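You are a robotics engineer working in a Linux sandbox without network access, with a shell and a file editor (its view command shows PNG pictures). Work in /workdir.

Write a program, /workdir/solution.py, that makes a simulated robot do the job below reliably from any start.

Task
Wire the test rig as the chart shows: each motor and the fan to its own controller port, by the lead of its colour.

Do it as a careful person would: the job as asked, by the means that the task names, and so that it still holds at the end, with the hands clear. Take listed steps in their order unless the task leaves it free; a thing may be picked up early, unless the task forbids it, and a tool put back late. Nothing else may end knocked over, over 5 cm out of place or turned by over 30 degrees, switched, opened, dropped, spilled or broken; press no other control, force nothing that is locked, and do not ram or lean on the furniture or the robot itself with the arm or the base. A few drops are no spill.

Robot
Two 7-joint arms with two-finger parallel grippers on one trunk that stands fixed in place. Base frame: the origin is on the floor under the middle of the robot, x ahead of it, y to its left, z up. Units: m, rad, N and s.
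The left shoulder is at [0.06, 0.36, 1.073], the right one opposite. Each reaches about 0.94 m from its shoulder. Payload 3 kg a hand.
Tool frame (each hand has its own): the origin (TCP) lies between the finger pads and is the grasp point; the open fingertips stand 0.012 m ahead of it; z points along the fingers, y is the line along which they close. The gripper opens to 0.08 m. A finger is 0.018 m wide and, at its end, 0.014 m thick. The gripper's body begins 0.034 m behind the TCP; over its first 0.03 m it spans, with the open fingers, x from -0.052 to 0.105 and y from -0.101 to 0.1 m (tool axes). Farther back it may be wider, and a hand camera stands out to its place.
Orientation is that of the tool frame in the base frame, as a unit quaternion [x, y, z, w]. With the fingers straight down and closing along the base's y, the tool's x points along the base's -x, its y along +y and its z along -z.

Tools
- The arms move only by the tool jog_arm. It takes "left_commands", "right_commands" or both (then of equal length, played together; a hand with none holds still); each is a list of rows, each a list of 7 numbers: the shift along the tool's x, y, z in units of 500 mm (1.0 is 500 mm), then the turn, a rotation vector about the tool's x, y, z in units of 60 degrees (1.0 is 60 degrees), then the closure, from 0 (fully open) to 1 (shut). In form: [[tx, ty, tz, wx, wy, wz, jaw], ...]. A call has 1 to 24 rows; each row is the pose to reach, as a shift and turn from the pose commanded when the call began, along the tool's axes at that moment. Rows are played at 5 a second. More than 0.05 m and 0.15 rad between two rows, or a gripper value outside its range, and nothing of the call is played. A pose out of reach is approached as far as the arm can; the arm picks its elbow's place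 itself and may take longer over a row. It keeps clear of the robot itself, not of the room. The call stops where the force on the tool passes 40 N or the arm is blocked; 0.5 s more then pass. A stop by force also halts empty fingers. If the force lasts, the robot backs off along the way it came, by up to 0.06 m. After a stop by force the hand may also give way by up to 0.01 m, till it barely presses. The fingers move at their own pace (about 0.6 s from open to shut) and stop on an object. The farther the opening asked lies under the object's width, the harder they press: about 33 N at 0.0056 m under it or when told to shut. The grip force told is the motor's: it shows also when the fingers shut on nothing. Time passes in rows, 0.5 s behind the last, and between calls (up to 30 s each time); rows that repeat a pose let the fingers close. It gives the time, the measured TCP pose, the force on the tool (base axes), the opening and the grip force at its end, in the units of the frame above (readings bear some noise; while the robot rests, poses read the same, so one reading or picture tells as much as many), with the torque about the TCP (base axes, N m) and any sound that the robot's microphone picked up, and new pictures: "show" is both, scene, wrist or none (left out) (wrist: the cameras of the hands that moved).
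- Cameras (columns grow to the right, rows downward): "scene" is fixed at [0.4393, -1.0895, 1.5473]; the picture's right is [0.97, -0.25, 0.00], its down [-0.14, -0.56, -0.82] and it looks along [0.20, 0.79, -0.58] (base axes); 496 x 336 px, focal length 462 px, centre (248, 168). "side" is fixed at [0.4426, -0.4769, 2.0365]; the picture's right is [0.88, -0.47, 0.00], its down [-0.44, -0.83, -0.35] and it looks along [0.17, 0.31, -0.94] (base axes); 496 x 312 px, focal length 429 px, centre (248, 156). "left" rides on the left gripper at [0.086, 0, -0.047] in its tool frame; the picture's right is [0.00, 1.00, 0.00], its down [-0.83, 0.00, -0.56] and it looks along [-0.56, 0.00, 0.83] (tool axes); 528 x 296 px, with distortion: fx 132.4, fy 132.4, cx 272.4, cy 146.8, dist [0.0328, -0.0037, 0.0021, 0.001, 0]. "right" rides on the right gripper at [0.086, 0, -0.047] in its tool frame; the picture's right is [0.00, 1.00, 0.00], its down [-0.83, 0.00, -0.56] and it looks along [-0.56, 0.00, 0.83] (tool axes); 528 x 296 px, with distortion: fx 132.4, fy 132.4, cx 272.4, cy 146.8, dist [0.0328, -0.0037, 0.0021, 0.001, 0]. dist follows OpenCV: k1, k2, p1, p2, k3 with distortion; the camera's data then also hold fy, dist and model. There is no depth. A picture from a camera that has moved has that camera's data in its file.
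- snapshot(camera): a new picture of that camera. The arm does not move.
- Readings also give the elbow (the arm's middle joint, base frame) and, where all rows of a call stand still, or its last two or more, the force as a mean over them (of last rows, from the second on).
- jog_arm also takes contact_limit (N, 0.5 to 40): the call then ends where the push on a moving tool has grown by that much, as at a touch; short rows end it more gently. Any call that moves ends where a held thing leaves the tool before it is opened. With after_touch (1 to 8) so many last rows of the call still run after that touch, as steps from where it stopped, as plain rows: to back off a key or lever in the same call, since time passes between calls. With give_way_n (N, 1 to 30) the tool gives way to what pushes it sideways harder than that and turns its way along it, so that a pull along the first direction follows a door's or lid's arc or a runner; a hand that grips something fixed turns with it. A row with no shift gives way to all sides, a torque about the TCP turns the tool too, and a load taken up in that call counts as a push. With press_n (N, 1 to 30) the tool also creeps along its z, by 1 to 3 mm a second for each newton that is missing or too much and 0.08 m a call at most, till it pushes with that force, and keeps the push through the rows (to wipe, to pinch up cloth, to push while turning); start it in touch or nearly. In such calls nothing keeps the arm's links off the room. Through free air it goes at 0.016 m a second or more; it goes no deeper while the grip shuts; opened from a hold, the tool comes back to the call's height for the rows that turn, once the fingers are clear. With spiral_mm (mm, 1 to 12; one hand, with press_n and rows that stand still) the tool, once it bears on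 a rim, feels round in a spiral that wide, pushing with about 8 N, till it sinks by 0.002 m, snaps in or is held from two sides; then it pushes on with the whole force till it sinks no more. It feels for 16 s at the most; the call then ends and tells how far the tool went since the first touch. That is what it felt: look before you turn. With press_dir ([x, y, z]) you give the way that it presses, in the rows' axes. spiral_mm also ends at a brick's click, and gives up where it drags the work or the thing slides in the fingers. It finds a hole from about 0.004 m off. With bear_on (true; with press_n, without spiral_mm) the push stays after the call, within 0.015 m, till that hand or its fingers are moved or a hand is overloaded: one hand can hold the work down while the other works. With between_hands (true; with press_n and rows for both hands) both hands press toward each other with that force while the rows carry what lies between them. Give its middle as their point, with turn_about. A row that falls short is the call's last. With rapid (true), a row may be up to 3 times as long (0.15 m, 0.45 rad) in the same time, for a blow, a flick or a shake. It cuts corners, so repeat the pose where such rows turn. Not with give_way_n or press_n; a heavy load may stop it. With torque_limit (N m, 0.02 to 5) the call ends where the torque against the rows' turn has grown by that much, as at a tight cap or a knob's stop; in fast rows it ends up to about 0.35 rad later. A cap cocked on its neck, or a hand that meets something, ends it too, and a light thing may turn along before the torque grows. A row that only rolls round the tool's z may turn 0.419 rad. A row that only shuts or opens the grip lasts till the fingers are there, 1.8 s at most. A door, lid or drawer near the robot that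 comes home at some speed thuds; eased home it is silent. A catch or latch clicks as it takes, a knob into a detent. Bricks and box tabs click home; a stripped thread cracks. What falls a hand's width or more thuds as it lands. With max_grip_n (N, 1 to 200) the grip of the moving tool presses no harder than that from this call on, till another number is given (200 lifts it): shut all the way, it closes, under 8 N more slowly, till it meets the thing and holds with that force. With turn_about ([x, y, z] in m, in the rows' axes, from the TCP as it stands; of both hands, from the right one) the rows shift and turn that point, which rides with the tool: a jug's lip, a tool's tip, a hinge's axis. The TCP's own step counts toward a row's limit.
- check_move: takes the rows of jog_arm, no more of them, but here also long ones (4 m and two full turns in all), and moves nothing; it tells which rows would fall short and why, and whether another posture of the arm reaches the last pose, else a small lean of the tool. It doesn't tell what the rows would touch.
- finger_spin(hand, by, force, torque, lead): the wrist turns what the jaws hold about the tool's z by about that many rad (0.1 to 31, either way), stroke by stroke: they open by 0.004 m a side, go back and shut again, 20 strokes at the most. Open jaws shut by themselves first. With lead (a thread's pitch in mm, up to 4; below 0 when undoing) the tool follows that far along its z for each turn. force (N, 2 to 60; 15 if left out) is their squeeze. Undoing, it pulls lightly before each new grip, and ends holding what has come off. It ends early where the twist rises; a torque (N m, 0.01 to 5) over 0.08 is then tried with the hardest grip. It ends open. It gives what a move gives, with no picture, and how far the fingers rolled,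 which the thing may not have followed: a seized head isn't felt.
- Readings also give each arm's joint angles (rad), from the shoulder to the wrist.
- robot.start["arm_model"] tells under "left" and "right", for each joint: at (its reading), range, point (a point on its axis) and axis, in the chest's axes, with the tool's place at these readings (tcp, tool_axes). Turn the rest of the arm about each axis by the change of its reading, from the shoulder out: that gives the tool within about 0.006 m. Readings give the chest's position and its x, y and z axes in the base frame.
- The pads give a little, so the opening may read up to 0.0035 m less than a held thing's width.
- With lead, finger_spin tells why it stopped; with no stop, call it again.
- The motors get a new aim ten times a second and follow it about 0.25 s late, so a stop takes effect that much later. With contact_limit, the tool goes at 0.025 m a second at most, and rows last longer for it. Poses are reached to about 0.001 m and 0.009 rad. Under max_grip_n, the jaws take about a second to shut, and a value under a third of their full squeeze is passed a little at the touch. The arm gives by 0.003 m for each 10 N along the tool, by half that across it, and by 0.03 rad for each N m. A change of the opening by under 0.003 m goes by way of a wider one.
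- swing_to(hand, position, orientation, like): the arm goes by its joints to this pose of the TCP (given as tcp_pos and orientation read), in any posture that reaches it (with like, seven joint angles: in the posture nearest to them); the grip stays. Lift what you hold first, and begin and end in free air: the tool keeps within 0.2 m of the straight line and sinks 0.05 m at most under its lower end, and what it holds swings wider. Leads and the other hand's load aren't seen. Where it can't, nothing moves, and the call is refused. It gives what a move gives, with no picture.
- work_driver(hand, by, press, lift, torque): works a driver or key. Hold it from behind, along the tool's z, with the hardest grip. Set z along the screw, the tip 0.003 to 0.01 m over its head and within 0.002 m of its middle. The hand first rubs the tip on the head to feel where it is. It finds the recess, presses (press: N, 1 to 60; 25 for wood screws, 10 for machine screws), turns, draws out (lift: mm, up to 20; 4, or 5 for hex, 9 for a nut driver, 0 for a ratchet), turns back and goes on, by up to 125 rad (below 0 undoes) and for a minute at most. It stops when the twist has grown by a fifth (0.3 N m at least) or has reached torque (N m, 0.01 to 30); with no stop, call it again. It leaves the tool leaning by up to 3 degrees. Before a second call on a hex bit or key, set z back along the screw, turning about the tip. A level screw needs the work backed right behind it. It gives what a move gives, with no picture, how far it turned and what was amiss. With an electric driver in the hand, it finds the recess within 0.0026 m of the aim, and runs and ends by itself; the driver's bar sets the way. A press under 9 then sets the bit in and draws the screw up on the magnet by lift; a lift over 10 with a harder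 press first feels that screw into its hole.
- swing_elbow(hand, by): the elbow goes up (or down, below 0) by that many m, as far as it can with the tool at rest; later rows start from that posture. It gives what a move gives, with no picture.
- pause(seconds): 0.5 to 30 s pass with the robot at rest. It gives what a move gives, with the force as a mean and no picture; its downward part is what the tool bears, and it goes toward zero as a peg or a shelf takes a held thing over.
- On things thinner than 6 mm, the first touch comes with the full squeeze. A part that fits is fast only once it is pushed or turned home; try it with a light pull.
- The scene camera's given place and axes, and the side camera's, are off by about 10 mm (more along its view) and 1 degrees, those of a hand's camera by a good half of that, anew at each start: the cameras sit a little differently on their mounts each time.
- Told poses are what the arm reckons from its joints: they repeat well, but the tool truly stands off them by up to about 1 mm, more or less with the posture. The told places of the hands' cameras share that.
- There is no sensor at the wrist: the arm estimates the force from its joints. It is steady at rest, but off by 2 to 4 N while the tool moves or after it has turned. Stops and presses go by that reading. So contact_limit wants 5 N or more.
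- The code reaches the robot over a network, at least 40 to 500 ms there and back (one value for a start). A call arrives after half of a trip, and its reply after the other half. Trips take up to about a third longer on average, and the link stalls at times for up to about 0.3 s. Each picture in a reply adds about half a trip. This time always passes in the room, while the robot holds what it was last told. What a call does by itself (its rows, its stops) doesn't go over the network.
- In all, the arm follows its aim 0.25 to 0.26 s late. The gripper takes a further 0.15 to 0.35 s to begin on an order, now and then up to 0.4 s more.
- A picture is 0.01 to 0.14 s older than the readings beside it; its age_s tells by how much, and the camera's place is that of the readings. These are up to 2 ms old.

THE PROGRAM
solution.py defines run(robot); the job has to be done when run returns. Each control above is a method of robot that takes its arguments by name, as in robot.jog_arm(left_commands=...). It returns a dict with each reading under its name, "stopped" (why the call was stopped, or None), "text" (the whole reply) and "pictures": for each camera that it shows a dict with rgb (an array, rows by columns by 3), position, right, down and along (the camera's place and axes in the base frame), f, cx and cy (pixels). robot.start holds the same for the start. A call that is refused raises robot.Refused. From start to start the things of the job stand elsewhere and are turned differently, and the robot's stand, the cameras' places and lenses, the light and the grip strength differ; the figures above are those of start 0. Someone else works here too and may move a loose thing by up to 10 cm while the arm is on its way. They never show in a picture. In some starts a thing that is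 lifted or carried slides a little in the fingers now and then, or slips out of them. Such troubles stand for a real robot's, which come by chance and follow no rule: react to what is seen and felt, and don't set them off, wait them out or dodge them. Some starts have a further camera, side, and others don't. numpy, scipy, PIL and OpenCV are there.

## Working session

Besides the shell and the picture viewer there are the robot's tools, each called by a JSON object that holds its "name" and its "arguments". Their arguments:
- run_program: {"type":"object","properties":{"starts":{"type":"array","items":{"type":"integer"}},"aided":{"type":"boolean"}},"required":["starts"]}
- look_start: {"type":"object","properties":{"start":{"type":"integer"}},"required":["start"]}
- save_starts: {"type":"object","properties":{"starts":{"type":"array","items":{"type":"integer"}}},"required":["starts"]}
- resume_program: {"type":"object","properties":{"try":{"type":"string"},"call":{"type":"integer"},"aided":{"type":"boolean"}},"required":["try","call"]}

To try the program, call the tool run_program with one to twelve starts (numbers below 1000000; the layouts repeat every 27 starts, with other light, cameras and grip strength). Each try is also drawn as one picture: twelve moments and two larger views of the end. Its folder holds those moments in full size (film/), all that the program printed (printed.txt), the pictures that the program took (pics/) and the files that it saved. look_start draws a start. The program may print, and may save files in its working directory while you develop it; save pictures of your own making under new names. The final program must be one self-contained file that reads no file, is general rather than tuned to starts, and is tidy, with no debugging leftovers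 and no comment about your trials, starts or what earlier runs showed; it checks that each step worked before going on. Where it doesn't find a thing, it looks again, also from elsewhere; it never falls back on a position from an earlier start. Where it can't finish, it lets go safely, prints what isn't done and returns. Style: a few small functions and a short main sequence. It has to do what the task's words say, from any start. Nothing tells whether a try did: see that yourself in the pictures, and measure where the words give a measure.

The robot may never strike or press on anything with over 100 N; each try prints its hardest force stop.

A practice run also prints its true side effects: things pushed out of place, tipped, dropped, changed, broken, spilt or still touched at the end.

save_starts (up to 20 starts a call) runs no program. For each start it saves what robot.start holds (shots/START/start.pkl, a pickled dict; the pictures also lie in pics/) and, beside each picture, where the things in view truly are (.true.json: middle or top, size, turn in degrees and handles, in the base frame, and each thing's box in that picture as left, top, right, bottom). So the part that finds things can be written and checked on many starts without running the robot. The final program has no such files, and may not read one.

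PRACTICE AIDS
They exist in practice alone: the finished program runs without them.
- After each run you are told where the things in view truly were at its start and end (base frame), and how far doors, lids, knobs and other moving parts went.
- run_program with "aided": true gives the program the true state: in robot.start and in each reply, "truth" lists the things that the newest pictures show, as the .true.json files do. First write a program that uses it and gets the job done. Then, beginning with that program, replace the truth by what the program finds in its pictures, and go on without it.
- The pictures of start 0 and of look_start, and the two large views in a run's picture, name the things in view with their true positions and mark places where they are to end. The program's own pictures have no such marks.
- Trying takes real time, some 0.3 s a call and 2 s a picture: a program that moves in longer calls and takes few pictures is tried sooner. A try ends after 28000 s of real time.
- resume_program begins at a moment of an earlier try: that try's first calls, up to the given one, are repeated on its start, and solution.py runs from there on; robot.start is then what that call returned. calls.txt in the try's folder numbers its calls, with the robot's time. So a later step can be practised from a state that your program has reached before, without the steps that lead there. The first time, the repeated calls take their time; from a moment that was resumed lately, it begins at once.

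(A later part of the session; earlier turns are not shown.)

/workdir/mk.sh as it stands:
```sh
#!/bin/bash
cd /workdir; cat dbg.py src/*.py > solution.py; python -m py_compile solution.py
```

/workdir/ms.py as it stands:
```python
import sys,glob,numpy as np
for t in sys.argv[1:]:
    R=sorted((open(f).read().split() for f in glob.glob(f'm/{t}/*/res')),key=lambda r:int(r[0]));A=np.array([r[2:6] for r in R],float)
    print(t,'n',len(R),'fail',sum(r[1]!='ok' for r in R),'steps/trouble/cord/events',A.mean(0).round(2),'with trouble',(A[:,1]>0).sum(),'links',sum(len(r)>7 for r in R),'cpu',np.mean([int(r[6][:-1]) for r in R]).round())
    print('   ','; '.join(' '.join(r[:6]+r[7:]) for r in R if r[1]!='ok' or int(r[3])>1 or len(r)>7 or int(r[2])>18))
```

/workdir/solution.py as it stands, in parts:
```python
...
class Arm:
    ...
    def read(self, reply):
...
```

```bash
cd /workdir && cat src/40_arm.py src/50_survey.py src/60_find.py src/80_hand.py
```

```text
# ---------------------------------------------------------------- the arms

def hand_pose(p, yaw=0.0, tilt=TILT, roll=0.0):
    """Fingers down and camera in front, leant back by tilt so that the fingers point ahead."""
    return Pose(p, turn(yaw * UP) @ turn([roll, 0, 0]) @ turn([0, -tilt, 0]) @ np.diag([1.0, -1, -1]))


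def way_points(start, goal, step=0.04, angle=0.13):
    change = start.step_to(goal)
    count = int(max(np.linalg.norm(change[:3]) / step, np.linalg.norm(change[3:]) / angle)) + 1
    return [start.nudged(change * (k + 1) / count) for k in range(count)]


class Linkage:
    """An arm's kinematics, to tell beforehand whether it can follow a path."""

    def __init__(self, model, chest):
        self.zero = np.array(model["at"])
        self.low, self.high = np.array(model["range"]).T + [[0.04], [-0.04]]
        self.points = chest.place(model["point"])
        self.axes = np.array(model["axis"]) @ chest.R.T
        self.tool = chest @ Pose(model["tcp"], np.array(model["tool_axes"]).T)

    def forward(self, joints):
        link, points, axes = Pose(), [], []
        for point, axis, angle in zip(self.points, self.axes, joints - self.zero):
            points.append(link.place(point))
            axes.append(link.R @ axis)
            R = turn(axis * angle)
            link = link @ Pose(point - R @ point, R)
        tool = link @ self.tool
        return tool, np.c_[np.cross(axes, tool.p - np.array(points)), axes].T

    def advance(self, joints, pose, easing):
        """The least change of the joints towards a pose; a joint at its limit stays there."""
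        tool, jacobian = self.forward(joints)
        error = (tool.step_to(pose).reshape(2, 3) @ tool.R.T).ravel()
        wish, free = -easing * joints[4] * np.eye(7)[4], np.ones(7, bool)
        while True:
            movable = jacobian * free
            change = wish + movable.T @ np.linalg.solve(movable @ movable.T + 2e-5 * np.eye(6),
                                                        error - jacobian @ wish)
            allowed = np.clip(change, self.low - joints, self.high - joints)
            barred = abs(allowed - change) > 1e-9
            if not barred.any():
                return joints + change, error
            wish, free = np.where(barred, allowed, wish), free & ~barred

    def follow(self, joints, *goals, easing=0.0):
        """Joint angles after straight moves through the goals, or None if the arm falls short.

        With easing the elbow also swings so as to untwist the forearm."""
        joints = np.array(joints)
        for goal in goals:
            for pose in way_points(self.forward(joints)[0], goal) + [goal] * (10 if easing else 3):
                joints, error = self.advance(joints, pose, easing)
            if abs(error[:3]).max() > 0.001 or abs(error[3:]).max() > 0.01 or abs(joints[4]) > 1.45:
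                return None
        return joints


class Arm:
    """One arm with its gripper, its camera and what that camera knows of the rig."""

    def __init__(self, robot, name):
        start = robot.start
        self.robot, self.name = robot, name
        self.side = 1 if name == "left" else -1
        chest = Pose(start["chest position"], np.array(start["chest axes"]).T)
        self.linkage = Linkage(start["arm_model"][name], chest)
        self.mount, self.rig, self.posture = np.zeros(6), None, None
        self.pops = 0
        self.read(start)
        self.opening = self.width

    def read(self, reply):
        self.reply = reply
        self.pose = Pose(reply[self.name + "_tcp_pos"],
                         Rotation.from_quat(reply[self.name + "_orientation"]).as_matrix())
        self.joints = np.array(reply[self.name + "_joint angles"])
        self.force = np.array(reply[self.name + "_ft_force"])  # DBG
        self.width = reply[self.name + "_gripper_width"]
        self.heard = "".join(line for line in reply["text"].splitlines() if line.startswith("heard"))
        self.pops += self.heard.count("pop")

    def play(self, poses, **options):
        """Run the tool through the poses; False if the robot stopped it on the way."""
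        closure = float(np.clip(1 - self.opening / 0.08, 0, 1))
        units = [0.5] * 3 + [np.pi / 3] * 3
        rows = [[*(self.pose.step_to(pose) / units).tolist(), closure] for pose in poses]
        self.read(self.robot.jog_arm(**{self.name + "_commands": rows}, **options))
        return not self.reply["stopped"]

    def move(self, *goals, step=0.04, dwell=0, **options):
        poses = []
        for start, goal in zip((self.pose,) + goals, goals):
            poses += way_points(start, goal, step)
        poses += poses[-1:] * dwell
        return all(self.play(poses[k:k + 24], **options) for k in range(0, len(poses), 24))

    def shift(self, by, **options):
        return self.move(self.pose.shifted(by), **options)

    def grip(self, opening):
        self.opening = opening
        self.play([self.pose] * 4)

    def swing(self, pose, like):
        """Go to a pose in a posture like the given one, or else straight there."""
        like = self.joints if like is None else like
        try:
            self.read(self.robot.swing_to(hand=self.name, position=pose.p.tolist(), like=like.tolist(),
                                          orientation=Rotation.from_matrix(pose.R).as_quat().tolist()))
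        except self.robot.Refused:
            note('   REFUSED')
            self.move(pose)

    def look(self):
        return View(self.robot.snapshot(camera=self.name)["pictures"][self.name], self.mount)


# ---------------------------------------------------------------- survey

# Distance from the rig, share of the way from its end to its middle, height over the sockets, yaw, tilt.
SURVEY_STOPS = [(0.125, -0.1, 0.035, -0.3, 0.6), (0.115, 0.05, 0.02, 0, 0.55), (0.11, 0.33, 0.02, 0, 0.5),
                (0.115, 0.67, 0.02, 0, 0.6), (0.12, 1.0, 0.02, 0, 0.7), (0.10, 0.7, 0.03, 0.7, 0.5),
                (0.085, 0.3, 0.07, 0.4, 0.25)]


def park_pose(arm):
    return hand_pose([0.58, 0.50 * arm.side, 1.02], 0.2 * arm.side, 0.2)


def watch_pose(arm, x=0.63, y=0.17, tilt=0.35):
    return hand_pose([x, y * arm.side, 0.89], tilt=tilt)


def turn_camera_forward(arm):
    half_turn = [arm.pose.nudged([0, 0, 0, 0, 0, arm.side * np.pi * k / 9]) for k in range(1, 10)]
    arm.play(half_turn)
    arm.swing(park_pose(arm), arm.linkage.follow(arm.joints, park_pose(arm), easing=0.3))
    arm.posture = arm.linkage.follow(arm.joints, watch_pose(arm), easing=0.3)


def sweep(arm, views, retreat):
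    """Find the rig from above, then take pictures of this arm's half of it from close by."""
    try:
        for y in (0.08, 0.26):
            arm.move(watch_pose(arm, 0.62 - 3 * retreat, y, 0.5), dwell=1)
            views.append(arm.look())
        rig = rough_rig(views[1:])
        end = rig.along[0 if arm.side > 0 else -1]
        middle = rig.frame.local([rig.frame.p[0], -0.04 * arm.side, 0])[1]
        for back, share, rise, yaw, tilt in SURVEY_STOPS:
            place = [-back - retreat, end + share * (middle - end), rise]
            arm.move(rig.frame @ hand_pose(place, yaw * arm.side, tilt), dwell=1)
            views.append(arm.look())
    finally:
        arm.move(arm.pose.shifted(0.08 * UP), park_pose(arm))


def survey(robot, arms):
    """Let each arm measure the sockets and its own camera, until two sockets of each colour are known."""
    views = {arm: [View(robot.start["pictures"][arm.name])] for arm in arms}
    for arm in arms:
        turn_camera_forward(arm)
    for retreat in (0, 0.015, -0.01):
        try:
            for arm in arms:
                sweep(arm, views[arm], retreat)
                arm.mount, arm.rig = calibrate(views[arm])
                note(arm.name, 'mount', arm.mount * 1000, 'rig', arm.rig.frame.p, arm.rig.frame.yaw, DBG['sight'], arm.rig.along + arm.rig.frame.p[1])
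        except Trouble:
            continue
        left, right = (arm.rig for arm in arms)
        arms[0].rig, arms[1].rig = left.joined(right), right.joined(left)
        if arms[0].rig.colours == arms[1].rig.colours and sorted(arms[0].rig.colours) == sorted(2 * list(HUES)):
            return
    raise Trouble("not all the sockets were found")


# ---------------------------------------------------------------- finding the leads

FLAT = np.array([0.01, 0.01, 0.0003, 0.01, 0.01, 0.5])      # leeway of a plug that lies on the bench
PROPPED = np.array([0.01, 0.01, 0.005, 0.15, 0.3, 0.5])     # and of one that may rest on a cord


def loose_plugs(view, rig, filled, colour):
    """Score, distance and pose of each plug of the colour that the view shows on the bench."""
    for place in plug_candidates(view, colour, rig.rest_z):
        if not rig.hits(np.linspace(place, view.camera.p, 80), filled & rig.pair(colour)).any():
            pose, score = rough_plug(view, colour, place)
            yield score, np.linalg.norm(place - view.camera.p), pose


def best_plugs(sightings, count, least_score):
    poses = []
    for score, _, pose in sorted(sightings, key=lambda sighting: sighting[1] - sighting[0]):
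        if score > least_score and all(np.linalg.norm(pose.p - other.p) > 0.02 for other in poses):
            poses.append(pose)
    return poses[:count]


def filled_sockets(views, rig):
    """The sockets that show a plug of their colour."""
    top = lattice([-0.004, 0, 0.004], [-0.004, 0, 0.004], [0.005])
    return {number for number, (colour, seat) in enumerate(zip(rig.colours, rig.seats)) for view in views
            if abs(view.camera.p[1] - seat.p[1]) < 0.3 and view.shows([colour], seat.place(top)).mean() > 0.7}


def crossing(lines):
    """The point nearest to some lines, each given by two points."""
    rays = [(end - start) / np.linalg.norm(end - start) for start, end in lines]
    across = [1.0001 * np.eye(3) - np.outer(ray, ray) for ray in rays]
    return np.linalg.solve(sum(across), sum(a @ end for a, (_, end) in zip(across, lines)))


def measure_plug(views, rig, filled, colour, expected):
    """The exact pose of the plug that close views show near the expected place."""
    sightings, lines = [], []
    for view in views:
        near = [(score, 20 * np.linalg.norm(pose.p - expected), pose)
                for score, _, pose in loose_plugs(view, rig, filled, colour)
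                if np.linalg.norm(pose.p - expected) < 0.045]
        sightings += near
        lines += [(view.camera.p, pose.p) for pose in best_plugs(near, 1, 1.0)]
    if not lines:
        raise Trouble(f"the {colour} plug is no longer there")
    flat, = best_plugs(sightings, 1, 1.0)
    raised = Pose(crossing(lines), flat.R)
    plug, misfit = fit_plug(views, colour, raised if 0.003 < raised.p[2] - rig.rest_z < 0.05 else flat, PROPPED)
    note('   free fit', show(plug), misfit, raised.p, plug.R[2, 1])
    pitch = -np.arcsin(plug.R[2, 0])
    if abs(pitch) < 0.1 and plug.p[2] < rig.rest_z + 0.0025:
        (plug, misfit), pitch = fit_plug(views, colour, flat, FLAT), 0
    height = max(plug.p[2], rig.rest_z + 0.0125 * abs(pitch))
    plug = Pose([*plug.p[:2], height], turn(plug.yaw * UP) @ turn([0, pitch, 0]))
    note('   fit', show(plug), misfit, 'cover', covering(views[-1], colour, plug), 'err', err(colour, plug))
    if misfit > 0.7 and len(lines) == len(views):
        return raised
    if misfit > 0.7 or any(np.linalg.norm(seat.p - plug.p) < 0.008 for seat in rig.seats):
        raise Trouble(f"what was seen is no loose {colour} plug")
    return plug


def close_views(arm, plug):
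    """Three views of a plug and the cord behind it, the last one from straight above."""
    views = []
    for back, aside in ((0.10, 0.055), (0.10, -0.05), (0.058, 0)):
        arm.move(hand_pose(plug.place([-0.012, 0, 0]) + [-back, aside * arm.side, 0.062]), dwell=1)
        views.append(arm.look())
    return views


def covering(view, colour, plug):
    """The share of the plug's top that other leads cover."""
    top = lattice(np.arange(-0.012, 0.02, 0.001), np.arange(-0.006, 0.0061, 0.001), [0.008])
    return view.shows(set(HUES) - {colour}, plug.place(top)).mean()


def trace_lead(views, rig, colour, plug):
    """A point for each millimetre from a plug's nose back along its cord, as far as that is seen."""
    images = [cv2.GaussianBlur(np.maximum(view.lead(colour), view.masks[colour]), (0, 0), 1.2) for view in views]
    _, sideways, upward = lattice([0], np.linspace(-0.24, 0.24, 7), [-0.1, 0, 0.1]).T[..., None]
    paths, scores = plug.place(lattice(np.linspace(0.02, -0.02, 9), [0], [0]))[None], np.zeros((1, 1))
    for _ in range(32):
        ahead = (paths[:, -1:] - paths[:, -2:-1]) / 0.005
        ways = ahead + sideways * np.cross(UP, ahead) + upward * UP
        points = paths[:, -1:] + 0.005 * ways / np.linalg.norm(ways, axis=2, keepdims=True)
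        points[..., 2] = np.maximum(points[..., 2], rig.rest_z - 0.0045)
        weights = [view.sees(points) / np.sum((points - view.camera.p) ** 2, axis=2) for view in views]
        gains = sum(w * view.sample(image, points) for w, view, image in zip(weights, views, images))
        totals = (scores[:, -1:] + gains / (sum(weights) + 1e-6) - 0.12
                  - (2 * sideways ** 2 + 3 * upward ** 2).T - 4 * (points[..., 2] - rig.rest_z))
        kept, way = np.divmod(np.argsort(-totals.ravel())[:400], len(sideways))
        paths = np.concatenate([paths[kept], points[kept, way, None]], 1)
        scores = np.c_[scores[kept], totals[kept, way]]
    path = paths[0, :12 + scores[0].argmax()]
    return np.linspace(path[:-1], path[1:], 5, endpoint=False, axis=1).reshape(-1, 3)


def nearest_pair(first, second):
    """The least distance between two rows of points, and where in each row it is."""
    gaps = np.linalg.norm(first[:, None] - second, axis=2)
    return gaps.min(), np.unravel_index(gaps.argmin(), gaps.shape)


def lies_on(views, upper, lower):
    """Whether two traced leads cross, with more of the first one's colour showing there."""
    place = upper[nearest_pair(upper, lower)[1][0]]
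    view = min(views, key=lambda view: np.linalg.norm(view.camera.p - place) - view.sees(place))
    gap, indices = nearest_pair(view.project(upper), view.project(lower))
    bench = np.median(cv2.getRectSubPix(view.rgb, (25, 25), view.project(place)), axis=(0, 1))
    seen, looks = [], []
    for trace, k in zip((upper, lower), indices):
        rgb = view.sample(view.rgb, trace[None])[0] - bench
        seen.append(rgb[k])
        looks.append(1 - bench if k < 8 else np.median(rgb[8:33], axis=0) if k < 33
                     else -0.6 * bench if k < 44 else np.median(rgb[k - 14:k + 22], axis=0))
    shares = np.linalg.lstsq(np.r_[np.transpose(looks), [[0.03, -0.03]]], np.r_[np.mean(seen, 0), 0], rcond=None)[0]
    DBG['x'] = gap, indices, shares  # DBG
    return gap < 1 and shares[0] > shares[1]


def other_leads(views, rig, colour, plug):
    """Points on the other leads around a plug, one for each square of 2 mm that they cover."""
    span, heights = np.arange(-0.12, 0.12, 0.002), rig.rest_z + np.arange(-0.016, 0.06, 0.003)
    columns = lattice(plug.p[0] + span, plug.p[1] + span, heights).reshape(-1, len(heights), 3)
    seen = np.array([[view.sample(view.masks[name], columns) for view in views] for name in HUES])
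    taken = np.all(seen.any(0) | [~view.sees(columns) for view in views], axis=0)
    solid = (seen[[name != colour for name in HUES]].sum(1) >= 2) & taken
    points = np.einsum("lch,chk->lck", solid, columns)[solid.any(2)]
    points /= solid.sum(2, keepdims=True)[solid.any(2)]
    return points[points[:, 2] > rig.rest_z - 0.01]


# ---------------------------------------------------------------- handling a plug

def holds(arm, width):
    """Whether the fingers are shut on something of this width; their pads give by a millimetre."""
    return abs(arm.width + 0.001 - width) < 0.0011


def lower(arm, *way):
    """Come straight down to a pose and go on through further ones, gently; False if something is in the way."""
    arm.move(way[0].shifted(0.02 * UP), step=0.015, dwell=1)
    arm.move(*way, step=0.004, dwell=1, contact_limit=8)
    return np.linalg.norm(arm.pose.p - way[-1].p) < 0.0035


def take(arm, grip):
    arm.opening = grip.opening
    arm.move(arm.pose.shifted(0.01 * UP), grip.hand.shifted(grip.entry + LIFT))
    down = lower(arm, *grip.way_in, grip.hand)
    note('   down', (arm.pose.p - grip.hand.p) * 1e3, arm.force)
    if not down:
        raise Trouble("something is in the fingers' way")
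    arm.grip(0)
    note('   width', arm.width, arm.reply[arm.name + '_gripper_force'])
    caught = 0.0012 < arm.width < 0.0045 if grip.by_cord else holds(arm, PLUG_WIDTH) or holds(arm, PLUG_HEIGHT)
    if not caught:
        raise Trouble("the fingers did not shut on the lead alone")


def carry(arm, *goals):
    width = arm.width
    if not arm.move(*goals, step=0.02, contact_limit=12) or arm.width < max(width / 3, 0.0006):
        raise Trouble("the plug was lost or held back on the way")


def lift_out(arm, grip):
    """Draw a gripped plug out from under other cords, then take it up and back, clear of the rig."""
    if grip.exit.any():
        arm.move(*grip.way_out, step=0.01, contact_limit=7)
    raised = Pose([*arm.pose.p[:2], grip.hand.p[2]] + LIFT, grip.hand.R)
    depth = arm.rig.frame.local(raised.p)[0]
    carry(arm, raised, raised.shifted(-max(0, depth + 0.045) * arm.rig.frame.R[:, 0]))


def let_go(arm):
    arm.grip(min(arm.width + 0.009, 0.08))
    arm.shift(LIFT, step=0.02)


def lay_down(arm, hand):
    carry(arm, hand.shifted(LIFT))
    lower(arm, hand)
    let_go(arm)


def let_go_safely(arm):
    """Set down whatever the fingers hold, right where they are."""
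    if arm.opening == 0 and arm.width > 0.001:
        drop = arm.pose.p[2] - arm.rig.rest_z - HOLD.p[2]
        arm.shift(-max(0, drop - 0.002) * UP, step=0.004, contact_limit=6)
    let_go(arm)


def tip_over(arm, way):
    """Roll a plug that stands on its narrow side between the fingers onto a broad one."""
    arm.grip(0.03)
    raised = arm.pose.shifted(0.008 * UP)
    arm.move(raised, raised.nudged([0, 0.028 * way, 0, 0, 0, 0]), step=0.005, contact_limit=8)
    arm.shift(LIFT, step=0.02)


def sits_well(arm, colour):
    """Whether a plug of this colour lies between the fingers, with no other cord across it."""
    view = arm.look()
    plug = arm.pose @ HOLD.inverse()
    top = view.shows([colour], plug.place(lattice(np.linspace(-0.009, 0.009, 10), [-0.004, 0, 0.004], [0.0065])))
    note('   in hand', np.zeros(6), top.mean(), 'true', -err(colour, plug), 'cover', covering(view, colour, plug), arm.width)
    return holds(arm, PLUG_WIDTH) and top.mean() > 0.25 and covering(view, colour, plug) < 0.1


def has_latched(arm):
    """Try the held plug with a pull too light to undo its latch."""
    before, pull = arm.pose.p, -0.0025 * arm.rig.frame.R[:, 0]
    arm.shift(pull, dwell=2)
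    followed = np.linalg.norm(arm.pose.p - before)
    note('   tug', followed * 1e3, arm.force)
    arm.shift(-pull)
    return followed < 0.001


def push_home(arm):
    """Feel the plug into the socket ahead of it; True if it clicks and stays."""
    t0 = arm.reply['time_s']  # DBG
    for force in (20, 27):
        start = arm.pose.p
        arm.play([arm.pose] * 3, press_n=force, spiral_mm=5, press_dir=(arm.rig.frame.R[:, 0] @ arm.pose.R).tolist())
        note('   pushed', arm.reply['time_s'] - t0, min((arm.pose.p - (seat @ HOLD).p for seat in arm.rig.seats), key=np.linalg.norm) * 1e3, arm.force)
        if "snap" in arm.heard:
            return has_latched(arm)
        if np.linalg.norm(arm.pose.p - start) < 0.007:
            break
    return False


def plug_in(arm, errand):
    """Take the held plug to its socket; False if it is still in the hand afterwards."""
    hand, ahead = arm.rig.seats[errand.socket] @ HOLD, arm.rig.frame.R[:, 0]
    over = hand.shifted(0.024 * UP - 0.028 * ahead)
    carry(arm, over)
    if not sits_well(arm, errand.colour):
        return False
    arm.move(hand.shifted(0.002 * UP - 0.018 * ahead), hand.shifted(-0.012 * ahead), step=0.005, contact_limit=9)
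    if arm.width > PLUG_WIDTH / 2 and arm.pose.p[2] < hand.p[2] + 0.003 and push_home(arm):
        let_go(arm)
        return True
    carry(arm, arm.pose.shifted(-0.014 * ahead), over)
    return False


def reseat(arm, socket):
    """Try a plug that is in its socket, and push it home if it gives; True if it is latched then."""
    seat = arm.rig.seats[socket].nudged([-0.002, 0, 0, 0, 0, 0])
    take(arm, Grip(seat, seat))
    latched = has_latched(arm) or push_home(arm)
    if not latched:
        carry(arm, arm.pose.shifted(-0.06 * seat.R[:, 0]))
        raise Trouble("the plug does not latch")
    let_go(arm)
```

```bash
cd /workdir && ./mk.sh && cat dbg.py && python -c "import ast;ast.parse(open('solution.py').read())"
```

```text
import pickle, time, traceback
import numpy as np
np.set_printoptions(precision=4,suppress=True,linewidth=250)
OUT=open('out.txt','w');LOG=[];DBG={}
def note(*a): print(f"[{len(LOG)-1}]",*a,file=OUT,flush=True)
class Spy:
    def __init__(s,r): s.r=r;s.start=r.start;s.Refused=r.Refused;LOG.append(dict(r.start,call='start',args={}))
    def __getattr__(s,n):
        def f(**k):
            d=getattr(s.r,n)(**k);LOG.append(dict(d,call=n,args=k))
            x=[l for l in d['text'].split('\n') if not l.startswith(('left_','right_','chest','time','taken','left joints','right joints','stops so'))]
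            if x: note('   >>',' | '.join(x)[:420])
            return d
        return f
def tell(c): note('      true',c,[(t['centre'],t.get('yaw',0)+90,t.get('tilt')) for t in LOG[-1].get('truth',[]) if t['name']==c+' plug'])
def spied(main):
    def run(robot):
        t=time.time()
        try: main(Spy(robot))
        except BaseException: note(traceback.format_exc()); raise
        finally: note('wall',time.time()-t,'cpu',time.process_time());pickle.dump(LOG,open('log.pkl','wb'));pickle.dump(DBG,open('dbg.pkl','wb'))
    return run
np.set_printoptions(precision=3,suppress=True,linewidth=250,legacy='1.25')
def u(x): return np.round(np.r_[x[:3]*1e3,np.degrees(x[3:])],1)
def show(P,short=0): return '%.3f %.3f %d'%(*P.p[:2],np.degrees(P.yaw)) if short else '(%.4f %.4f %.4f yaw %.1f up %.1f)'%(*P.p,np.degrees(P.yaw),np.degrees(P.R[2,0]))
def tpose(t): return Pose(t['centre'],turn(np.radians(t.get('yaw',0)+90)*UP)@turn([0,np.radians(90-t.get('tilt',90)),0]))
def truths(c,back=1): return [tpose(t) for d in LOG[-back:] for t in d.get('truth',[]) if t['name']==c+' plug']
def err(c,P,back=1):
    T=truths(c,back)
    return u(min(T,key=lambda T:np.linalg.norm(T.p-P.p)).step_to(P)) if T else np.zeros(6)
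def audit(errands):
    for e in errands:
        x=err(e.colour,e.plug,3)
        if abs(x[:3]).max()>6 or abs(x[5])>15: note('   BADFIND',e.colour,show(e.plug,1),x)
def boot(robot,arms):
    if robot.start['time_s']<1: return False
    B=pickle.load(open('/workdir/boot.pkl','rb'));DBG['boot']=B
    for a in arms:
        m,p,R,cols,along=B['cal'][a.name][:5];a.mount=m;a.rig=Rig(Pose(p,R),list(zip(cols,along)));a.posture=a.joints
    return True
def keep(job):
    DBG['cal']={a.name:(a.mount,a.rig.frame.p,a.rig.frame.R,a.rig.colours,a.rig.along) for a in job.arms}
    if 'boot' in DBG: job.latched=set(DBG['boot']['latched']);job.tries=list(DBG['boot']['tries'])
```

{"name": "run_program", "arguments": {"starts": [30,43,51,52,61,62,65,41,42,50,53,28], "aided": true}}

```text
start 30: the program ran to its end; ended at 595 s after 328 calls; force stops 0; side effects: none; picture: runs/012_start30/film.png
truly, at the start (base frame, m): red lead middle [0.64, 0.344, 0.743]; red plug middle [0.712, 0.42, 0.746], turned -72.0 degrees; red plug middle [0.743, 0.325, 0.746], turned -72.0 degrees; blue lead middle [0.552, 0.081, 0.742]; blue plug middle [0.638, 0.14, 0.746], turned -84.0 degrees; blue plug middle [0.648, 0.04, 0.746], turned -84.0 degrees; yellow lead middle [0.681, 0.11, 0.743]; yellow plug middle [0.749, 0.18, 0.746], turned -80.0 degrees; yellow plug middle [0.767, 0.082, 0.746], turned -79.0 degrees; green lead middle [0.63, 0.003, 0.745]; green plug middle [0.728, 0.025, 0.746], turned -104.0 degrees; green plug middle [0.704, -0.072, 0.746], turned -104.0 degrees; orange lead middle [0.547, -0.163, 0.742]; orange plug middle [0.625, -0.094, 0.746], turned -78.0 degrees; orange plug middle [0.647, -0.192, 0.746], turned -78.0 degrees
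truly, at the end (base frame, m): red lead middle [0.695, 0.24, 0.756]; red plug middle [0.782, 0.309, 0.771], turned -90.0 degrees; red plug middle [0.782, 0.171, 0.77], turned -90.0 degrees; blue lead middle [0.693, 0.181, 0.758]; blue plug middle [0.782, 0.239, 0.77], turned -90.0 degrees; blue plug middle [0.782, 0.123, 0.771], turned -90.0 degrees; yellow lead middle [0.705, -0.01, 0.764]; yellow plug middle [0.782, 0.074, 0.771], turned -90.0 degrees; yellow plug middle [0.782, -0.09, 0.771], turned -91.0 degrees; green lead middle [0.702, -0.061, 0.758]; green plug middle [0.782, 0.026, 0.77], turned -89.0 degrees; green plug middle [0.782, -0.155, 0.77], turned -90.0 degrees; orange lead middle [0.703, -0.12, 0.759]; orange plug middle [0.782, -0.021, 0.771], turned -90.0 degrees; orange plug middle [0.782, -0.22, 0.77], turned -91.0 degrees

start 43: the program ran to its end; ended at 631 s after 362 calls; force stops 0; side effects: none; picture: runs/012_start43/film.png
truly, at the start (base frame, m): red lead middle [0.641, 0.262, 0.743]; red plug middle [0.717, 0.333, 0.746], turned -76.0 degrees; red plug middle [0.742, 0.236, 0.746], turned -76.0 degrees; blue lead middle [0.576, 0.043, 0.743]; blue plug middle [0.677, 0.065, 0.747], turned -108.0 degrees; blue plug middle [0.65, -0.033, 0.746], turned -108.0 degrees; yellow lead middle [0.67, 0.044, 0.743]; yellow plug middle [0.772, 0.065, 0.746], turned -107.0 degrees; yellow plug middle [0.743, -0.03, 0.746], turned -107.0 degrees; green lead middle [0.609, -0.157, 0.743]; green plug middle [0.714, -0.152, 0.746], turned -116.0 degrees; green plug middle [0.67, -0.242, 0.746], turned -116.0 degrees; orange lead middle [0.56, -0.382, 0.743]; orange plug middle [0.63, -0.304, 0.746], turned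 -71.0 degrees; orange plug middle [0.663, -0.399, 0.746], turned -71.0 degrees
truly, at the end (base frame, m): red lead middle [0.694, 0.141, 0.759]; red plug middle [0.782, 0.21, 0.77], turned -90.0 degrees; red plug middle [0.782, 0.071, 0.771], turned -90.0 degrees; blue lead middle [0.693, 0.081, 0.756]; blue plug middle [0.782, 0.14, 0.77], turned -90.0 degrees; blue plug middle [0.782, 0.023, 0.771], turned -90.0 degrees; yellow lead middle [0.697, -0.108, 0.759]; yellow plug middle [0.782, -0.025, 0.77], turned -90.0 degrees; yellow plug middle [0.782, -0.19, 0.77], turned -90.0 degrees; green lead middle [0.7, -0.164, 0.756]; green plug middle [0.782, -0.073, 0.77], turned -90.0 degrees; green plug middle [0.782, -0.255, 0.771], turned -91.0 degrees; orange lead middle [0.703, -0.22, 0.759]; orange plug middle [0.782, -0.121, 0.77], turned -89.0 degrees; orange plug middle [0.782, -0.32, 0.77], turned -90.0 degrees

start 51: the program ran to its end; ended at 664 s after 344 calls; force stops 0; side effects: none; picture: runs/012_start51/film.png
truly, at the start (base frame, m): red lead middle [0.66, 0.254, 0.743]; red plug middle [0.728, 0.332, 0.746], turned -70.0 degrees; red plug middle [0.763, 0.238, 0.746], turned -70.0 degrees; blue lead middle [0.588, 0.022, 0.744]; blue plug middle [0.691, 0.041, 0.747], turned -108.0 degrees; blue plug middle [0.659, -0.055, 0.746], turned -109.0 degrees; yellow lead middle [0.654, 0.044, 0.743]; yellow plug middle [0.734, 0.11, 0.746], turned -80.0 degrees; yellow plug middle [0.752, 0.011, 0.746], turned -80.0 degrees; green lead middle [0.654, -0.174, 0.743]; green plug middle [0.739, -0.114, 0.746], turned -84.0 degrees; green plug middle [0.75, -0.214, 0.746], turned -84.0 degrees; orange lead middle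 [0.563, -0.3, 0.743]; orange plug middle [0.663, -0.27, 0.746], turned -102.0 degrees; orange plug middle [0.643, -0.368, 0.746], turned -101.0 degrees
truly, at the end (base frame, m): red lead middle [0.694, 0.141, 0.76]; red plug middle [0.782, 0.21, 0.771], turned -90.0 degrees; red plug middle [0.782, 0.071, 0.771], turned -91.0 degrees; blue lead middle [0.693, 0.082, 0.756]; blue plug middle [0.782, 0.14, 0.77], turned -90.0 degrees; blue plug middle [0.782, 0.023, 0.77], turned -90.0 degrees; yellow lead middle [0.697, -0.108, 0.759]; yellow plug middle [0.782, -0.025, 0.77], turned -90.0 degrees; yellow plug middle [0.782, -0.19, 0.77], turned -90.0 degrees; green lead middle [0.701, -0.164, 0.756]; green plug middle [0.782, -0.073, 0.77], turned -89.0 degrees; green plug middle [0.782, -0.255, 0.77], turned -90.0 degrees; orange lead middle [0.703, -0.22, 0.759]; orange plug middle [0.782, -0.121, 0.77], turned -89.0 degrees; orange plug middle [0.782, -0.32, 0.77], turned -90.0 degrees

start 52: the program ran to its end; ended at 710 s after 390 calls; force stops 0; side effects: none; picture: runs/012_start52/film.png
truly, at the start (base frame, m): red lead middle [0.635, 0.235, 0.743]; red plug middle [0.729, 0.279, 0.746], turned -93.0 degrees; red plug middle [0.724, 0.179, 0.746], turned -93.0 degrees; blue lead middle [0.585, -0.032, 0.744]; blue plug middle [0.679, 0.016, 0.747], turned -91.0 degrees; blue plug middle [0.675, -0.085, 0.746], turned -92.0 degrees; yellow lead middle [0.672, 0.04, 0.743]; yellow plug middle [0.772, 0.068, 0.746], turned -103.0 degrees; yellow plug middle [0.75, -0.03, 0.746], turned -103.0 degrees; green lead middle [0.588, -0.221, 0.743]; green plug middle [0.687, -0.187, 0.746], turned -99.0 degrees; green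 plug middle [0.671, -0.285, 0.746], turned -99.0 degrees; orange lead middle [0.709, -0.451, 0.743]; orange plug middle [0.753, -0.357, 0.746], turned -54.0 degrees; orange plug middle [0.812, -0.437, 0.746], turned -54.0 degrees
truly, at the end (base frame, m): red lead middle [0.695, 0.091, 0.756]; red plug middle [0.782, 0.16, 0.771], turned -90.0 degrees; red plug middle [0.782, 0.021, 0.77], turned -90.0 degrees; blue lead middle [0.693, 0.032, 0.757]; blue plug middle [0.782, 0.09, 0.77], turned -90.0 degrees; blue plug middle [0.782, -0.027, 0.77], turned -90.0 degrees; yellow lead middle [0.697, -0.158, 0.758]; yellow plug middle [0.782, -0.075, 0.77], turned -90.0 degrees; yellow plug middle [0.782, -0.24, 0.77], turned -90.0 degrees; green lead middle [0.701, -0.214, 0.755]; green plug middle [0.782, -0.123, 0.77], turned -90.0 degrees; green plug middle [0.782, -0.305, 0.77], turned -90.0 degrees; orange lead middle [0.703, -0.27, 0.758]; orange plug middle [0.782, -0.171, 0.77], turned -89.0 degrees; orange plug middle [0.782, -0.37, 0.77], turned -90.0 degrees

start 61: the program ran to its end; ended at 547 s after 328 calls; force stops 0; side effects: none; picture: runs/012_start61/film.png
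truly, at the start (base frame, m): red lead middle [0.663, 0.249, 0.743]; red plug middle [0.767, 0.262, 0.746], turned -112.0 degrees; red plug middle [0.73, 0.169, 0.746], turned -112.0 degrees; blue lead middle [0.597, 0.03, 0.744]; blue plug middle [0.676, 0.098, 0.746], turned -79.0 degrees; blue plug middle [0.697, 0.0, 0.747], turned -79.0 degrees; yellow lead middle [0.675, 0.001, 0.743]; yellow plug middle [0.773, 0.038, 0.746], turned -98.0 degrees; yellow plug middle [0.759, -0.061, 0.746], turned -98.0 degrees; green lead middle [0.635, -0.146, 0.743]; green plug middle [0.739, -0.14, 0.746], turned -115.0 degrees; green plug middle [0.697, -0.23, 0.746], turned -115.0 degrees; orange lead middle [0.633, -0.378, 0.743]; orange plug middle [0.726, -0.33, 0.746], turned -92.0 degrees; orange plug middle [0.723, -0.43, 0.746], turned -92.0 degrees
truly, at the end (base frame, m): red lead middle [0.695, 0.091, 0.758]; red plug middle [0.782, 0.16, 0.77], turned -90.0 degrees; red plug middle [0.782, 0.021, 0.77], turned -90.0 degrees; blue lead middle [0.693, 0.031, 0.756]; blue plug middle [0.782, 0.09, 0.77], turned -90.0 degrees; blue plug middle [0.782, -0.027, 0.77], turned -90.0 degrees; yellow lead middle [0.697, -0.157, 0.759]; yellow plug middle [0.782, -0.075, 0.77], turned -90.0 degrees; yellow plug middle [0.782, -0.24, 0.77], turned -90.0 degrees; green lead middle [0.7, -0.214, 0.756]; green plug middle [0.782, -0.123, 0.771], turned -89.0 degrees; green plug middle [0.782, -0.305, 0.77], turned -90.0 degrees; orange lead middle [0.703, -0.27, 0.758]; orange plug middle [0.782, -0.171, 0.77], turned -89.0 degrees; orange plug middle [0.782, -0.37, 0.77], turned -91.0 degrees

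start 62: the program ran to its end; ended at 862 s after 526 calls; force stops 0; side effects: none; picture: runs/012_start62/film.png
truly, at the start (base frame, m): red lead middle [0.522, 0.119, 0.742]; red plug middle [0.609, 0.176, 0.746], turned -85.0 degrees; red plug middle [0.617, 0.077, 0.746], turned -84.0 degrees; blue lead middle [0.56, 0.049, 0.743]; blue plug middle [0.628, 0.126, 0.746], turned -75.0 degrees; blue plug middle [0.668, 0.012, 0.747], turned -85.0 degrees; yellow lead middle [0.651, -0.003, 0.743]; yellow plug middle [0.714, 0.081, 0.746], turned -68.0 degrees; yellow plug middle [0.755, -0.011, 0.746], turned -65.0 degrees; green lead middle [0.654, -0.189, 0.743]; green plug middle [0.742, -0.132, 0.746], turned -84.0 degrees; green plug middle [0.748, -0.232, 0.746], turned -87.0 degrees; orange lead middle [0.634, -0.231, 0.744]; orange plug middle [0.731, -0.191, 0.746], turned -97.0 degrees; orange plug middle [0.72, -0.29, 0.746], turned -96.0 degrees
truly, at the end (base frame, m): red lead middle [0.695, 0.14, 0.756]; red plug middle [0.782, 0.21, 0.77], turned -89.0 degrees; red plug middle [0.782, 0.071, 0.77], turned -90.0 degrees; blue lead middle [0.698, 0.065, 0.759]; blue plug middle [0.782, 0.14, 0.77], turned -90.0 degrees; blue plug middle [0.782, 0.023, 0.77], turned -90.0 degrees; yellow lead middle [0.701, -0.109, 0.755]; yellow plug middle [0.782, -0.024, 0.771], turned -93.0 degrees; yellow plug middle [0.782, -0.19, 0.77], turned -91.0 degrees; green lead middle [0.7, -0.166, 0.757]; green plug middle [0.782, -0.073, 0.771], turned -90.0 degrees; green plug middle [0.782, -0.255, 0.77], turned -91.0 degrees; orange lead middle [0.703, -0.221, 0.758]; orange plug middle [0.782, -0.121, 0.77], turned -89.0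 degrees; orange plug middle [0.782, -0.32, 0.77], turned -90.0 degrees

start 65: the program ran to its end; ended at 656 s after 323 calls; force stops 0; side effects: none; picture: runs/012_start65/film.png
truly, at the start (base frame, m): red lead middle [0.548, 0.208, 0.742]; red plug middle [0.605, 0.295, 0.746], turned -62.0 degrees; red plug middle [0.652, 0.207, 0.747], turned -62.0 degrees; blue lead middle [0.523, 0.1, 0.741]; blue plug middle [0.617, 0.145, 0.746], turned -93.0 degrees; blue plug middle [0.612, 0.045, 0.746], turned -93.0 degrees; yellow lead middle [0.673, 0.2, 0.743]; yellow plug middle [0.773, 0.229, 0.746], turned -103.0 degrees; yellow plug middle [0.751, 0.131, 0.746], turned -103.0 degrees; green lead middle [0.564, -0.106, 0.743]; green plug middle [0.631, -0.027, 0.746], turned -69.0 degrees; green plug middle [0.667, -0.12, 0.746], turned -69.0 degrees; orange lead middle [0.583, -0.213, 0.743]; orange plug middle [0.687, -0.21, 0.746], turned -117.0 degrees; orange plug middle [0.642, -0.299, 0.746], turned -117.0 degrees
truly, at the end (base frame, m): red lead middle [0.695, 0.24, 0.759]; red plug middle [0.782, 0.31, 0.77], turned -90.0 degrees; red plug middle [0.782, 0.171, 0.771], turned -90.0 degrees; blue lead middle [0.693, 0.182, 0.756]; blue plug middle [0.782, 0.24, 0.77], turned -90.0 degrees; blue plug middle [0.782, 0.123, 0.771], turned -90.0 degrees; yellow lead middle [0.697, -0.009, 0.758]; yellow plug middle [0.782, 0.074, 0.769], turned -89.0 degrees; yellow plug middle [0.782, -0.09, 0.77], turned -91.0 degrees; green lead middle [0.7, -0.064, 0.756]; green plug middle [0.782, 0.026, 0.77], turned -90.0 degrees; green plug middle [0.782, -0.155, 0.77], turned -90.0 degrees; orange lead middle [0.703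, -0.121, 0.759]; orange plug middle [0.782, -0.021, 0.771], turned -89.0 degrees; orange plug middle [0.782, -0.22, 0.77], turned -90.0 degrees

start 41: the program ran to its end; ended at 813 s after 487 calls; force stops 0; side effects: none; picture: runs/012_start41/film.png
truly, at the start (base frame, m): red lead middle [0.683, 0.281, 0.743]; red plug middle [0.787, 0.276, 0.746], turned -121.0 degrees; red plug middle [0.735, 0.191, 0.746], turned -121.0 degrees; blue lead middle [0.63, -0.019, 0.743]; blue plug middle [0.705, 0.054, 0.746], turned -75.0 degrees; blue plug middle [0.732, -0.043, 0.746], turned -75.0 degrees; yellow lead middle [0.657, -0.038, 0.745]; yellow plug middle [0.751, 0.012, 0.746], turned -96.0 degrees; yellow plug middle [0.741, -0.088, 0.746], turned -96.0 degrees; green lead middle [0.576, -0.142, 0.743]; green plug middle [0.664, -0.086, 0.746], turned -86.0 degrees; green plug middle [0.671, -0.186, 0.746], turned -86.0 degrees; orange lead middle [0.632, -0.337, 0.743]; orange plug middle [0.719, -0.279, 0.746], turned -85.0 degrees; orange plug middle [0.727, -0.379, 0.746], turned -85.0 degrees
truly, at the end (base frame, m): red lead middle [0.695, 0.141, 0.756]; red plug middle [0.782, 0.21, 0.77], turned -90.0 degrees; red plug middle [0.782, 0.071, 0.77], turned -91.0 degrees; blue lead middle [0.692, 0.081, 0.757]; blue plug middle [0.782, 0.139, 0.77], turned -89.0 degrees; blue plug middle [0.779, 0.022, 0.771], turned -90.0 degrees; yellow lead middle [0.698, -0.107, 0.758]; yellow plug middle [0.782, -0.025, 0.77], turned -90.0 degrees; yellow plug middle [0.782, -0.19, 0.77], turned -92.0 degrees; green lead middle [0.7, -0.164, 0.756]; green plug middle [0.782, -0.073, 0.77], turned -90.0 degrees; green plug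 middle [0.782, -0.255, 0.771], turned -90.0 degrees; orange lead middle [0.703, -0.217, 0.754]; orange plug middle [0.782, -0.122, 0.77], turned -89.0 degrees; orange plug middle [0.782, -0.32, 0.77], turned -92.0 degrees

start 42: the program ran to its end; ended at 948 s after 536 calls; force stops 0; side effects: none; picture: runs/012_start42/film.png
truly, at the start (base frame, m): red lead middle [0.569, 0.103, 0.743]; red plug middle [0.654, 0.163, 0.746], turned -83.0 degrees; red plug middle [0.666, 0.064, 0.746], turned -83.0 degrees; blue lead middle [0.663, -0.039, 0.743]; blue plug middle [0.764, -0.013, 0.746], turned -104.0 degrees; blue plug middle [0.74, -0.11, 0.746], turned -104.0 degrees; yellow lead middle [0.611, -0.093, 0.744]; yellow plug middle [0.705, -0.048, 0.746], turned -93.0 degrees; yellow plug middle [0.699, -0.148, 0.746], turned -93.0 degrees; green lead middle [0.586, -0.232, 0.743]; green plug middle [0.689, -0.214, 0.746], turned -109.0 degrees; green plug middle [0.657, -0.309, 0.746], turned -109.0 degrees; orange lead middle [0.683, -0.428, 0.743]; orange plug middle [0.741, -0.341, 0.746], turned -62.0 degrees; orange plug middle [0.788, -0.43, 0.746], turned -62.0 degrees
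truly, at the end (base frame, m): red lead middle [0.695, 0.091, 0.756]; red plug middle [0.782, 0.16, 0.77], turned -90.0 degrees; red plug middle [0.782, 0.021, 0.77], turned -91.0 degrees; blue lead middle [0.695, 0.023, 0.755]; blue plug middle [0.782, 0.089, 0.77], turned -89.0 degrees; blue plug middle [0.782, -0.028, 0.77], turned -87.0 degrees; yellow lead middle [0.698, -0.156, 0.757]; yellow plug middle [0.782, -0.075, 0.771], turned -90.0 degrees; yellow plug middle [0.782, -0.24, 0.77], turned -91.0 degrees; green lead middle [0.701, -0.213, 0.756]; green plug middle [0.782, -0.123, 0.77], turned -90.0 degrees; green plug middle [0.782, -0.305, 0.77], turned -91.0 degrees; orange lead middle [0.703, -0.271, 0.756]; orange plug middle [0.782, -0.171, 0.77], turned -89.0 degrees; orange plug middle [0.782, -0.37, 0.77], turned -91.0 degrees

start 50: the program ran to its end; ended at 638 s after 373 calls; force stops 0; side effects: none; picture: runs/012_start50/film.png
truly, at the start (base frame, m): red lead middle [0.657, 0.173, 0.743]; red plug middle [0.73, 0.248, 0.746], turned -72.0 degrees; red plug middle [0.76, 0.153, 0.746], turned -72.0 degrees; blue lead middle [0.567, -0.036, 0.743]; blue plug middle [0.668, -0.01, 0.746], turned -104.0 degrees; blue plug middle [0.643, -0.107, 0.746], turned -104.0 degrees; yellow lead middle [0.664, -0.051, 0.745]; yellow plug middle [0.752, -0.005, 0.746], turned -87.0 degrees; yellow plug middle [0.757, -0.105, 0.746], turned -87.0 degrees; green lead middle [0.597, -0.264, 0.743]; green plug middle [0.68, -0.201, 0.746], turned -82.0 degrees; green plug middle [0.695, -0.3, 0.746], turned -82.0 degrees; orange lead middle [0.669, -0.397, 0.743]; orange plug middle [0.773, -0.403, 0.746], turned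 -122.0 degrees; orange plug middle [0.72, -0.488, 0.746], turned -122.0 degrees
truly, at the end (base frame, m): red lead middle [0.695, 0.09, 0.757]; red plug middle [0.782, 0.16, 0.771], turned -90.0 degrees; red plug middle [0.782, 0.021, 0.771], turned -90.0 degrees; blue lead middle [0.693, 0.032, 0.758]; blue plug middle [0.782, 0.09, 0.77], turned -90.0 degrees; blue plug middle [0.782, -0.027, 0.771], turned -90.0 degrees; yellow lead middle [0.698, -0.154, 0.757]; yellow plug middle [0.782, -0.075, 0.771], turned -90.0 degrees; yellow plug middle [0.782, -0.24, 0.77], turned -90.0 degrees; green lead middle [0.7, -0.215, 0.756]; green plug middle [0.782, -0.124, 0.771], turned -89.0 degrees; green plug middle [0.782, -0.305, 0.77], turned -91.0 degrees; orange lead middle [0.703, -0.269, 0.758]; orange plug middle [0.782, -0.172, 0.77], turned -89.0 degrees; orange plug middle [0.782, -0.37, 0.77], turned -91.0 degrees

start 53: the program ran to its end; ended at 536 s after 325 calls; force stops 0; side effects: none; picture: runs/012_start53/film.png
truly, at the start (base frame, m): red lead middle [0.597, 0.262, 0.743]; red plug middle [0.684, 0.319, 0.746], turned -85.0 degrees; red plug middle [0.693, 0.22, 0.746], turned -85.0 degrees; blue lead middle [0.642, 0.044, 0.743]; blue plug middle [0.746, 0.05, 0.746], turned -115.0 degrees; blue plug middle [0.703, -0.041, 0.746], turned -114.0 degrees; yellow lead middle [0.633, -0.052, 0.744]; yellow plug middle [0.719, 0.007, 0.746], turned -87.0 degrees; yellow plug middle [0.728, -0.095, 0.746], turned -85.0 degrees; green lead middle [0.59, -0.166, 0.743]; green plug middle [0.69, -0.139, 0.746], turned -103.0 degrees; green plug middle [0.667, -0.236, 0.746], turned -103.0 degrees; orange lead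 middle [0.567, -0.312, 0.743]; orange plug middle [0.667, -0.283, 0.746], turned -102.0 degrees; orange plug middle [0.646, -0.381, 0.746], turned -102.0 degrees
truly, at the end (base frame, m): red lead middle [0.694, 0.14, 0.759]; red plug middle [0.782, 0.21, 0.77], turned -90.0 degrees; red plug middle [0.782, 0.071, 0.771], turned -90.0 degrees; blue lead middle [0.693, 0.081, 0.757]; blue plug middle [0.781, 0.139, 0.771], turned -89.0 degrees; blue plug middle [0.782, 0.023, 0.771], turned -90.0 degrees; yellow lead middle [0.698, -0.11, 0.757]; yellow plug middle [0.782, -0.025, 0.771], turned -90.0 degrees; yellow plug middle [0.782, -0.19, 0.77], turned -90.0 degrees; green lead middle [0.7, -0.164, 0.756]; green plug middle [0.782, -0.073, 0.769], turned -89.0 degrees; green plug middle [0.782, -0.255, 0.77], turned -91.0 degrees; orange lead middle [0.703, -0.22, 0.759]; orange plug middle [0.782, -0.121, 0.77], turned -89.0 degrees; orange plug middle [0.782, -0.32, 0.77], turned -91.0 degrees

start 28: the program ran to its end; ended at 553 s after 327 calls; force stops 0; side effects: none; picture: runs/012_start28/film.png
truly, at the start (base frame, m): red lead middle [0.593, 0.249, 0.743]; red plug middle [0.697, 0.238, 0.746], turned -125.0 degrees; red plug middle [0.64, 0.156, 0.746], turned -124.0 degrees; blue lead middle [0.664, 0.19, 0.755]; blue plug middle [0.756, 0.239, 0.746], turned -94.0 degrees; blue plug middle [0.75, 0.14, 0.746], turned -94.0 degrees; yellow lead middle [0.655, -0.009, 0.743]; yellow plug middle [0.723, 0.071, 0.746], turned -69.0 degrees; yellow plug middle [0.758, -0.023, 0.746], turned -69.0 degrees; green lead middle [0.656, -0.124, 0.743]; green plug middle [0.758, -0.1, 0.746], turned -105.0 degrees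; green plug middle [0.731, -0.197, 0.746], turned -105.0 degrees; orange lead middle [0.679, -0.325, 0.743]; orange plug middle [0.772, -0.278, 0.746], turned -92.0 degrees; orange plug middle [0.769, -0.378, 0.746], turned -92.0 degrees
truly, at the end (base frame, m): red lead middle [0.694, 0.19, 0.761]; red plug middle [0.782, 0.26, 0.77], turned -90.0 degrees; red plug middle [0.782, 0.121, 0.77], turned -90.0 degrees; blue lead middle [0.695, 0.127, 0.761]; blue plug middle [0.782, 0.19, 0.77], turned -90.0 degrees; blue plug middle [0.782, 0.073, 0.77], turned -90.0 degrees; yellow lead middle [0.698, -0.057, 0.757]; yellow plug middle [0.782, 0.025, 0.77], turned -90.0 degrees; yellow plug middle [0.782, -0.14, 0.77], turned -91.0 degrees; green lead middle [0.701, -0.114, 0.756]; green plug middle [0.782, -0.023, 0.771], turned -90.0 degrees; green plug middle [0.782, -0.205, 0.77], turned -90.0 degrees; orange lead middle [0.703, -0.17, 0.761]; orange plug middle [0.782, -0.071, 0.77], turned -89.0 degrees; orange plug middle [0.782, -0.27, 0.771], turned -90.0 degrees
```

```bash
cd /workdir; python ms.py a b; for s in 30 43 51 52 61 62 65 41 42 50 53 28; do echo $s $(grep -E "END|GAVE" runs/012_start$s/out.txt) $(grep -c TROUBLE runs/012_start$s/out.txt) $(grep -c "pop" runs/012_start$s/out.txt); done; python sm.py 012_start41
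```

```text
a n 100 fail 4 steps/trouble/cord/events [11.65  0.19  0.63  0.1 ] with trouble 16 links 2 cpu 38.0
    42 FAIL 8 1 1 2; 46 ok 15 2 3 0; 62 ok 11 0 0 0 by2; 63 ok 16 3 2 0; 75 FAIL 9 0 0 0; 88 ok 11 0 0 0 rb3; 99 FAIL 36 0 2 0; 117 FAIL 12 1 2 0
b n 52 fail 1 steps/trouble/cord/events [11.56  0.17  0.67  0.21] with trouble 8 links 1 cpu 53.0
    43 FAIL 12 0 0 1; 46 ok 15 2 3 0; 74 ok 11 0 0 0 by2
30 [326] END 11 0 0
43 [360] END 11 0 0
51 [342] END 12 0 0
52 [388] END 12 0 0
61 [326] END 11 0 0
62 [524] END 20 2 2
65 [321] END 11 0 0
41 [485] END 18 1 1
42 [534] END 18 2 0
50 [371] END 13 0 0
53 [323] END 11 0 0
28 [325] END 11 0 0
== 012_start41
[72] L red 0: @0.777 0.255 29° c1.95 e0.25 k0.00 yaw27 cord-54 STAGE 0.714 0.210 5 w2.0
[170] R yellow 7: ASIDE @0.740 -0.087 -6° c1.00 e0.00 k0.00 yaw-6 STAGE 0.624 -0.128 -1 w15.0
[192] R green 8: @0.670 -0.185 4° cov0.14 c1.96 e0.26 k0.00 yaw4 cord-34 PULL[-38. -3.] STAGE 0.714 -0.226 0 w2.4
[216] R yellow 4: ASIDE @0.703 -0.009 -5° c1.00 e0.00 k0.00 yaw-5 STAGE 0.699 -0.010 -1 w15.0
[238] L blue 1: @0.705 0.054 15° c0.18 e0.15 k0.03 yaw15 entry[-24. -7.]  w15.0 held(-0.0 -0.2 -0°) push 5s(0.9 0.1 1.3) OK
[290] R yellow 4: @0.734 0.011 -24° ERR[-0.2 0.4 -2. 0. -6. -0.8] c1.49 e0.32 k0.17 yaw-12 entry[ -4. -20.]  <300:row 17: touch> dz9.3 TROUBLE something is in the fingers' way
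[307] R yellow 4: @0.738 0.022 -26° c2.68 e0.63 k0.35 yaw19 cord-129 PULL[-2. 1.] STAGE 0.714 -0.040 -5 w2.7
[330] R yellow 7: @0.642 -0.123 -29° c0.01 e0.00 k0.01 yaw-29  w15.0 held(-0.4 -0.3 -0°) push 4s(1.2 -0.2 1.2) OK
[355] L yellow 4: @0.657 0.067 78° c2.54 e0.83 k0.01 yaw91 cord-129 entry[-35. -1.] STAGE 0.684 -0.035 15 w2.7 <369:heard: pop>
[378] R yellow 7: @0.711 -0.155 -3° ERR[-0. -0.3 -2.3 -0.1 -6. 1. ] c0.66 e0.27 k0.39 yaw-3 entry[-45. 2.]  w15.0 held(5.5 -0.3 0°) push 4s(-3.6 -0.2 2.2) OK
[405] R green 8: @0.711 -0.208 16° c0.39 e0.12 k0.27 yaw16 entry[ 5. -19.]  w15.0 held(0.2 0.6 1°) push 4s(1.2 -0.2 0.9) OK
[432] R green 5: @0.665 -0.084 36° c0.70 e0.12 k0.58 yaw36 entry[ 12. -16.]  w15.0 held(-0.6 0.5 -0°) push 5s(2.0 -0.1 0.5) OK
[459] R yellow 4: @0.686 -0.027 51° w15.0 held(-0.2 0.8 -0°) push 5s(1.3 -0.3 0.9) OK END 18 wall 1202.011088848114 cpu 75.070256505
```

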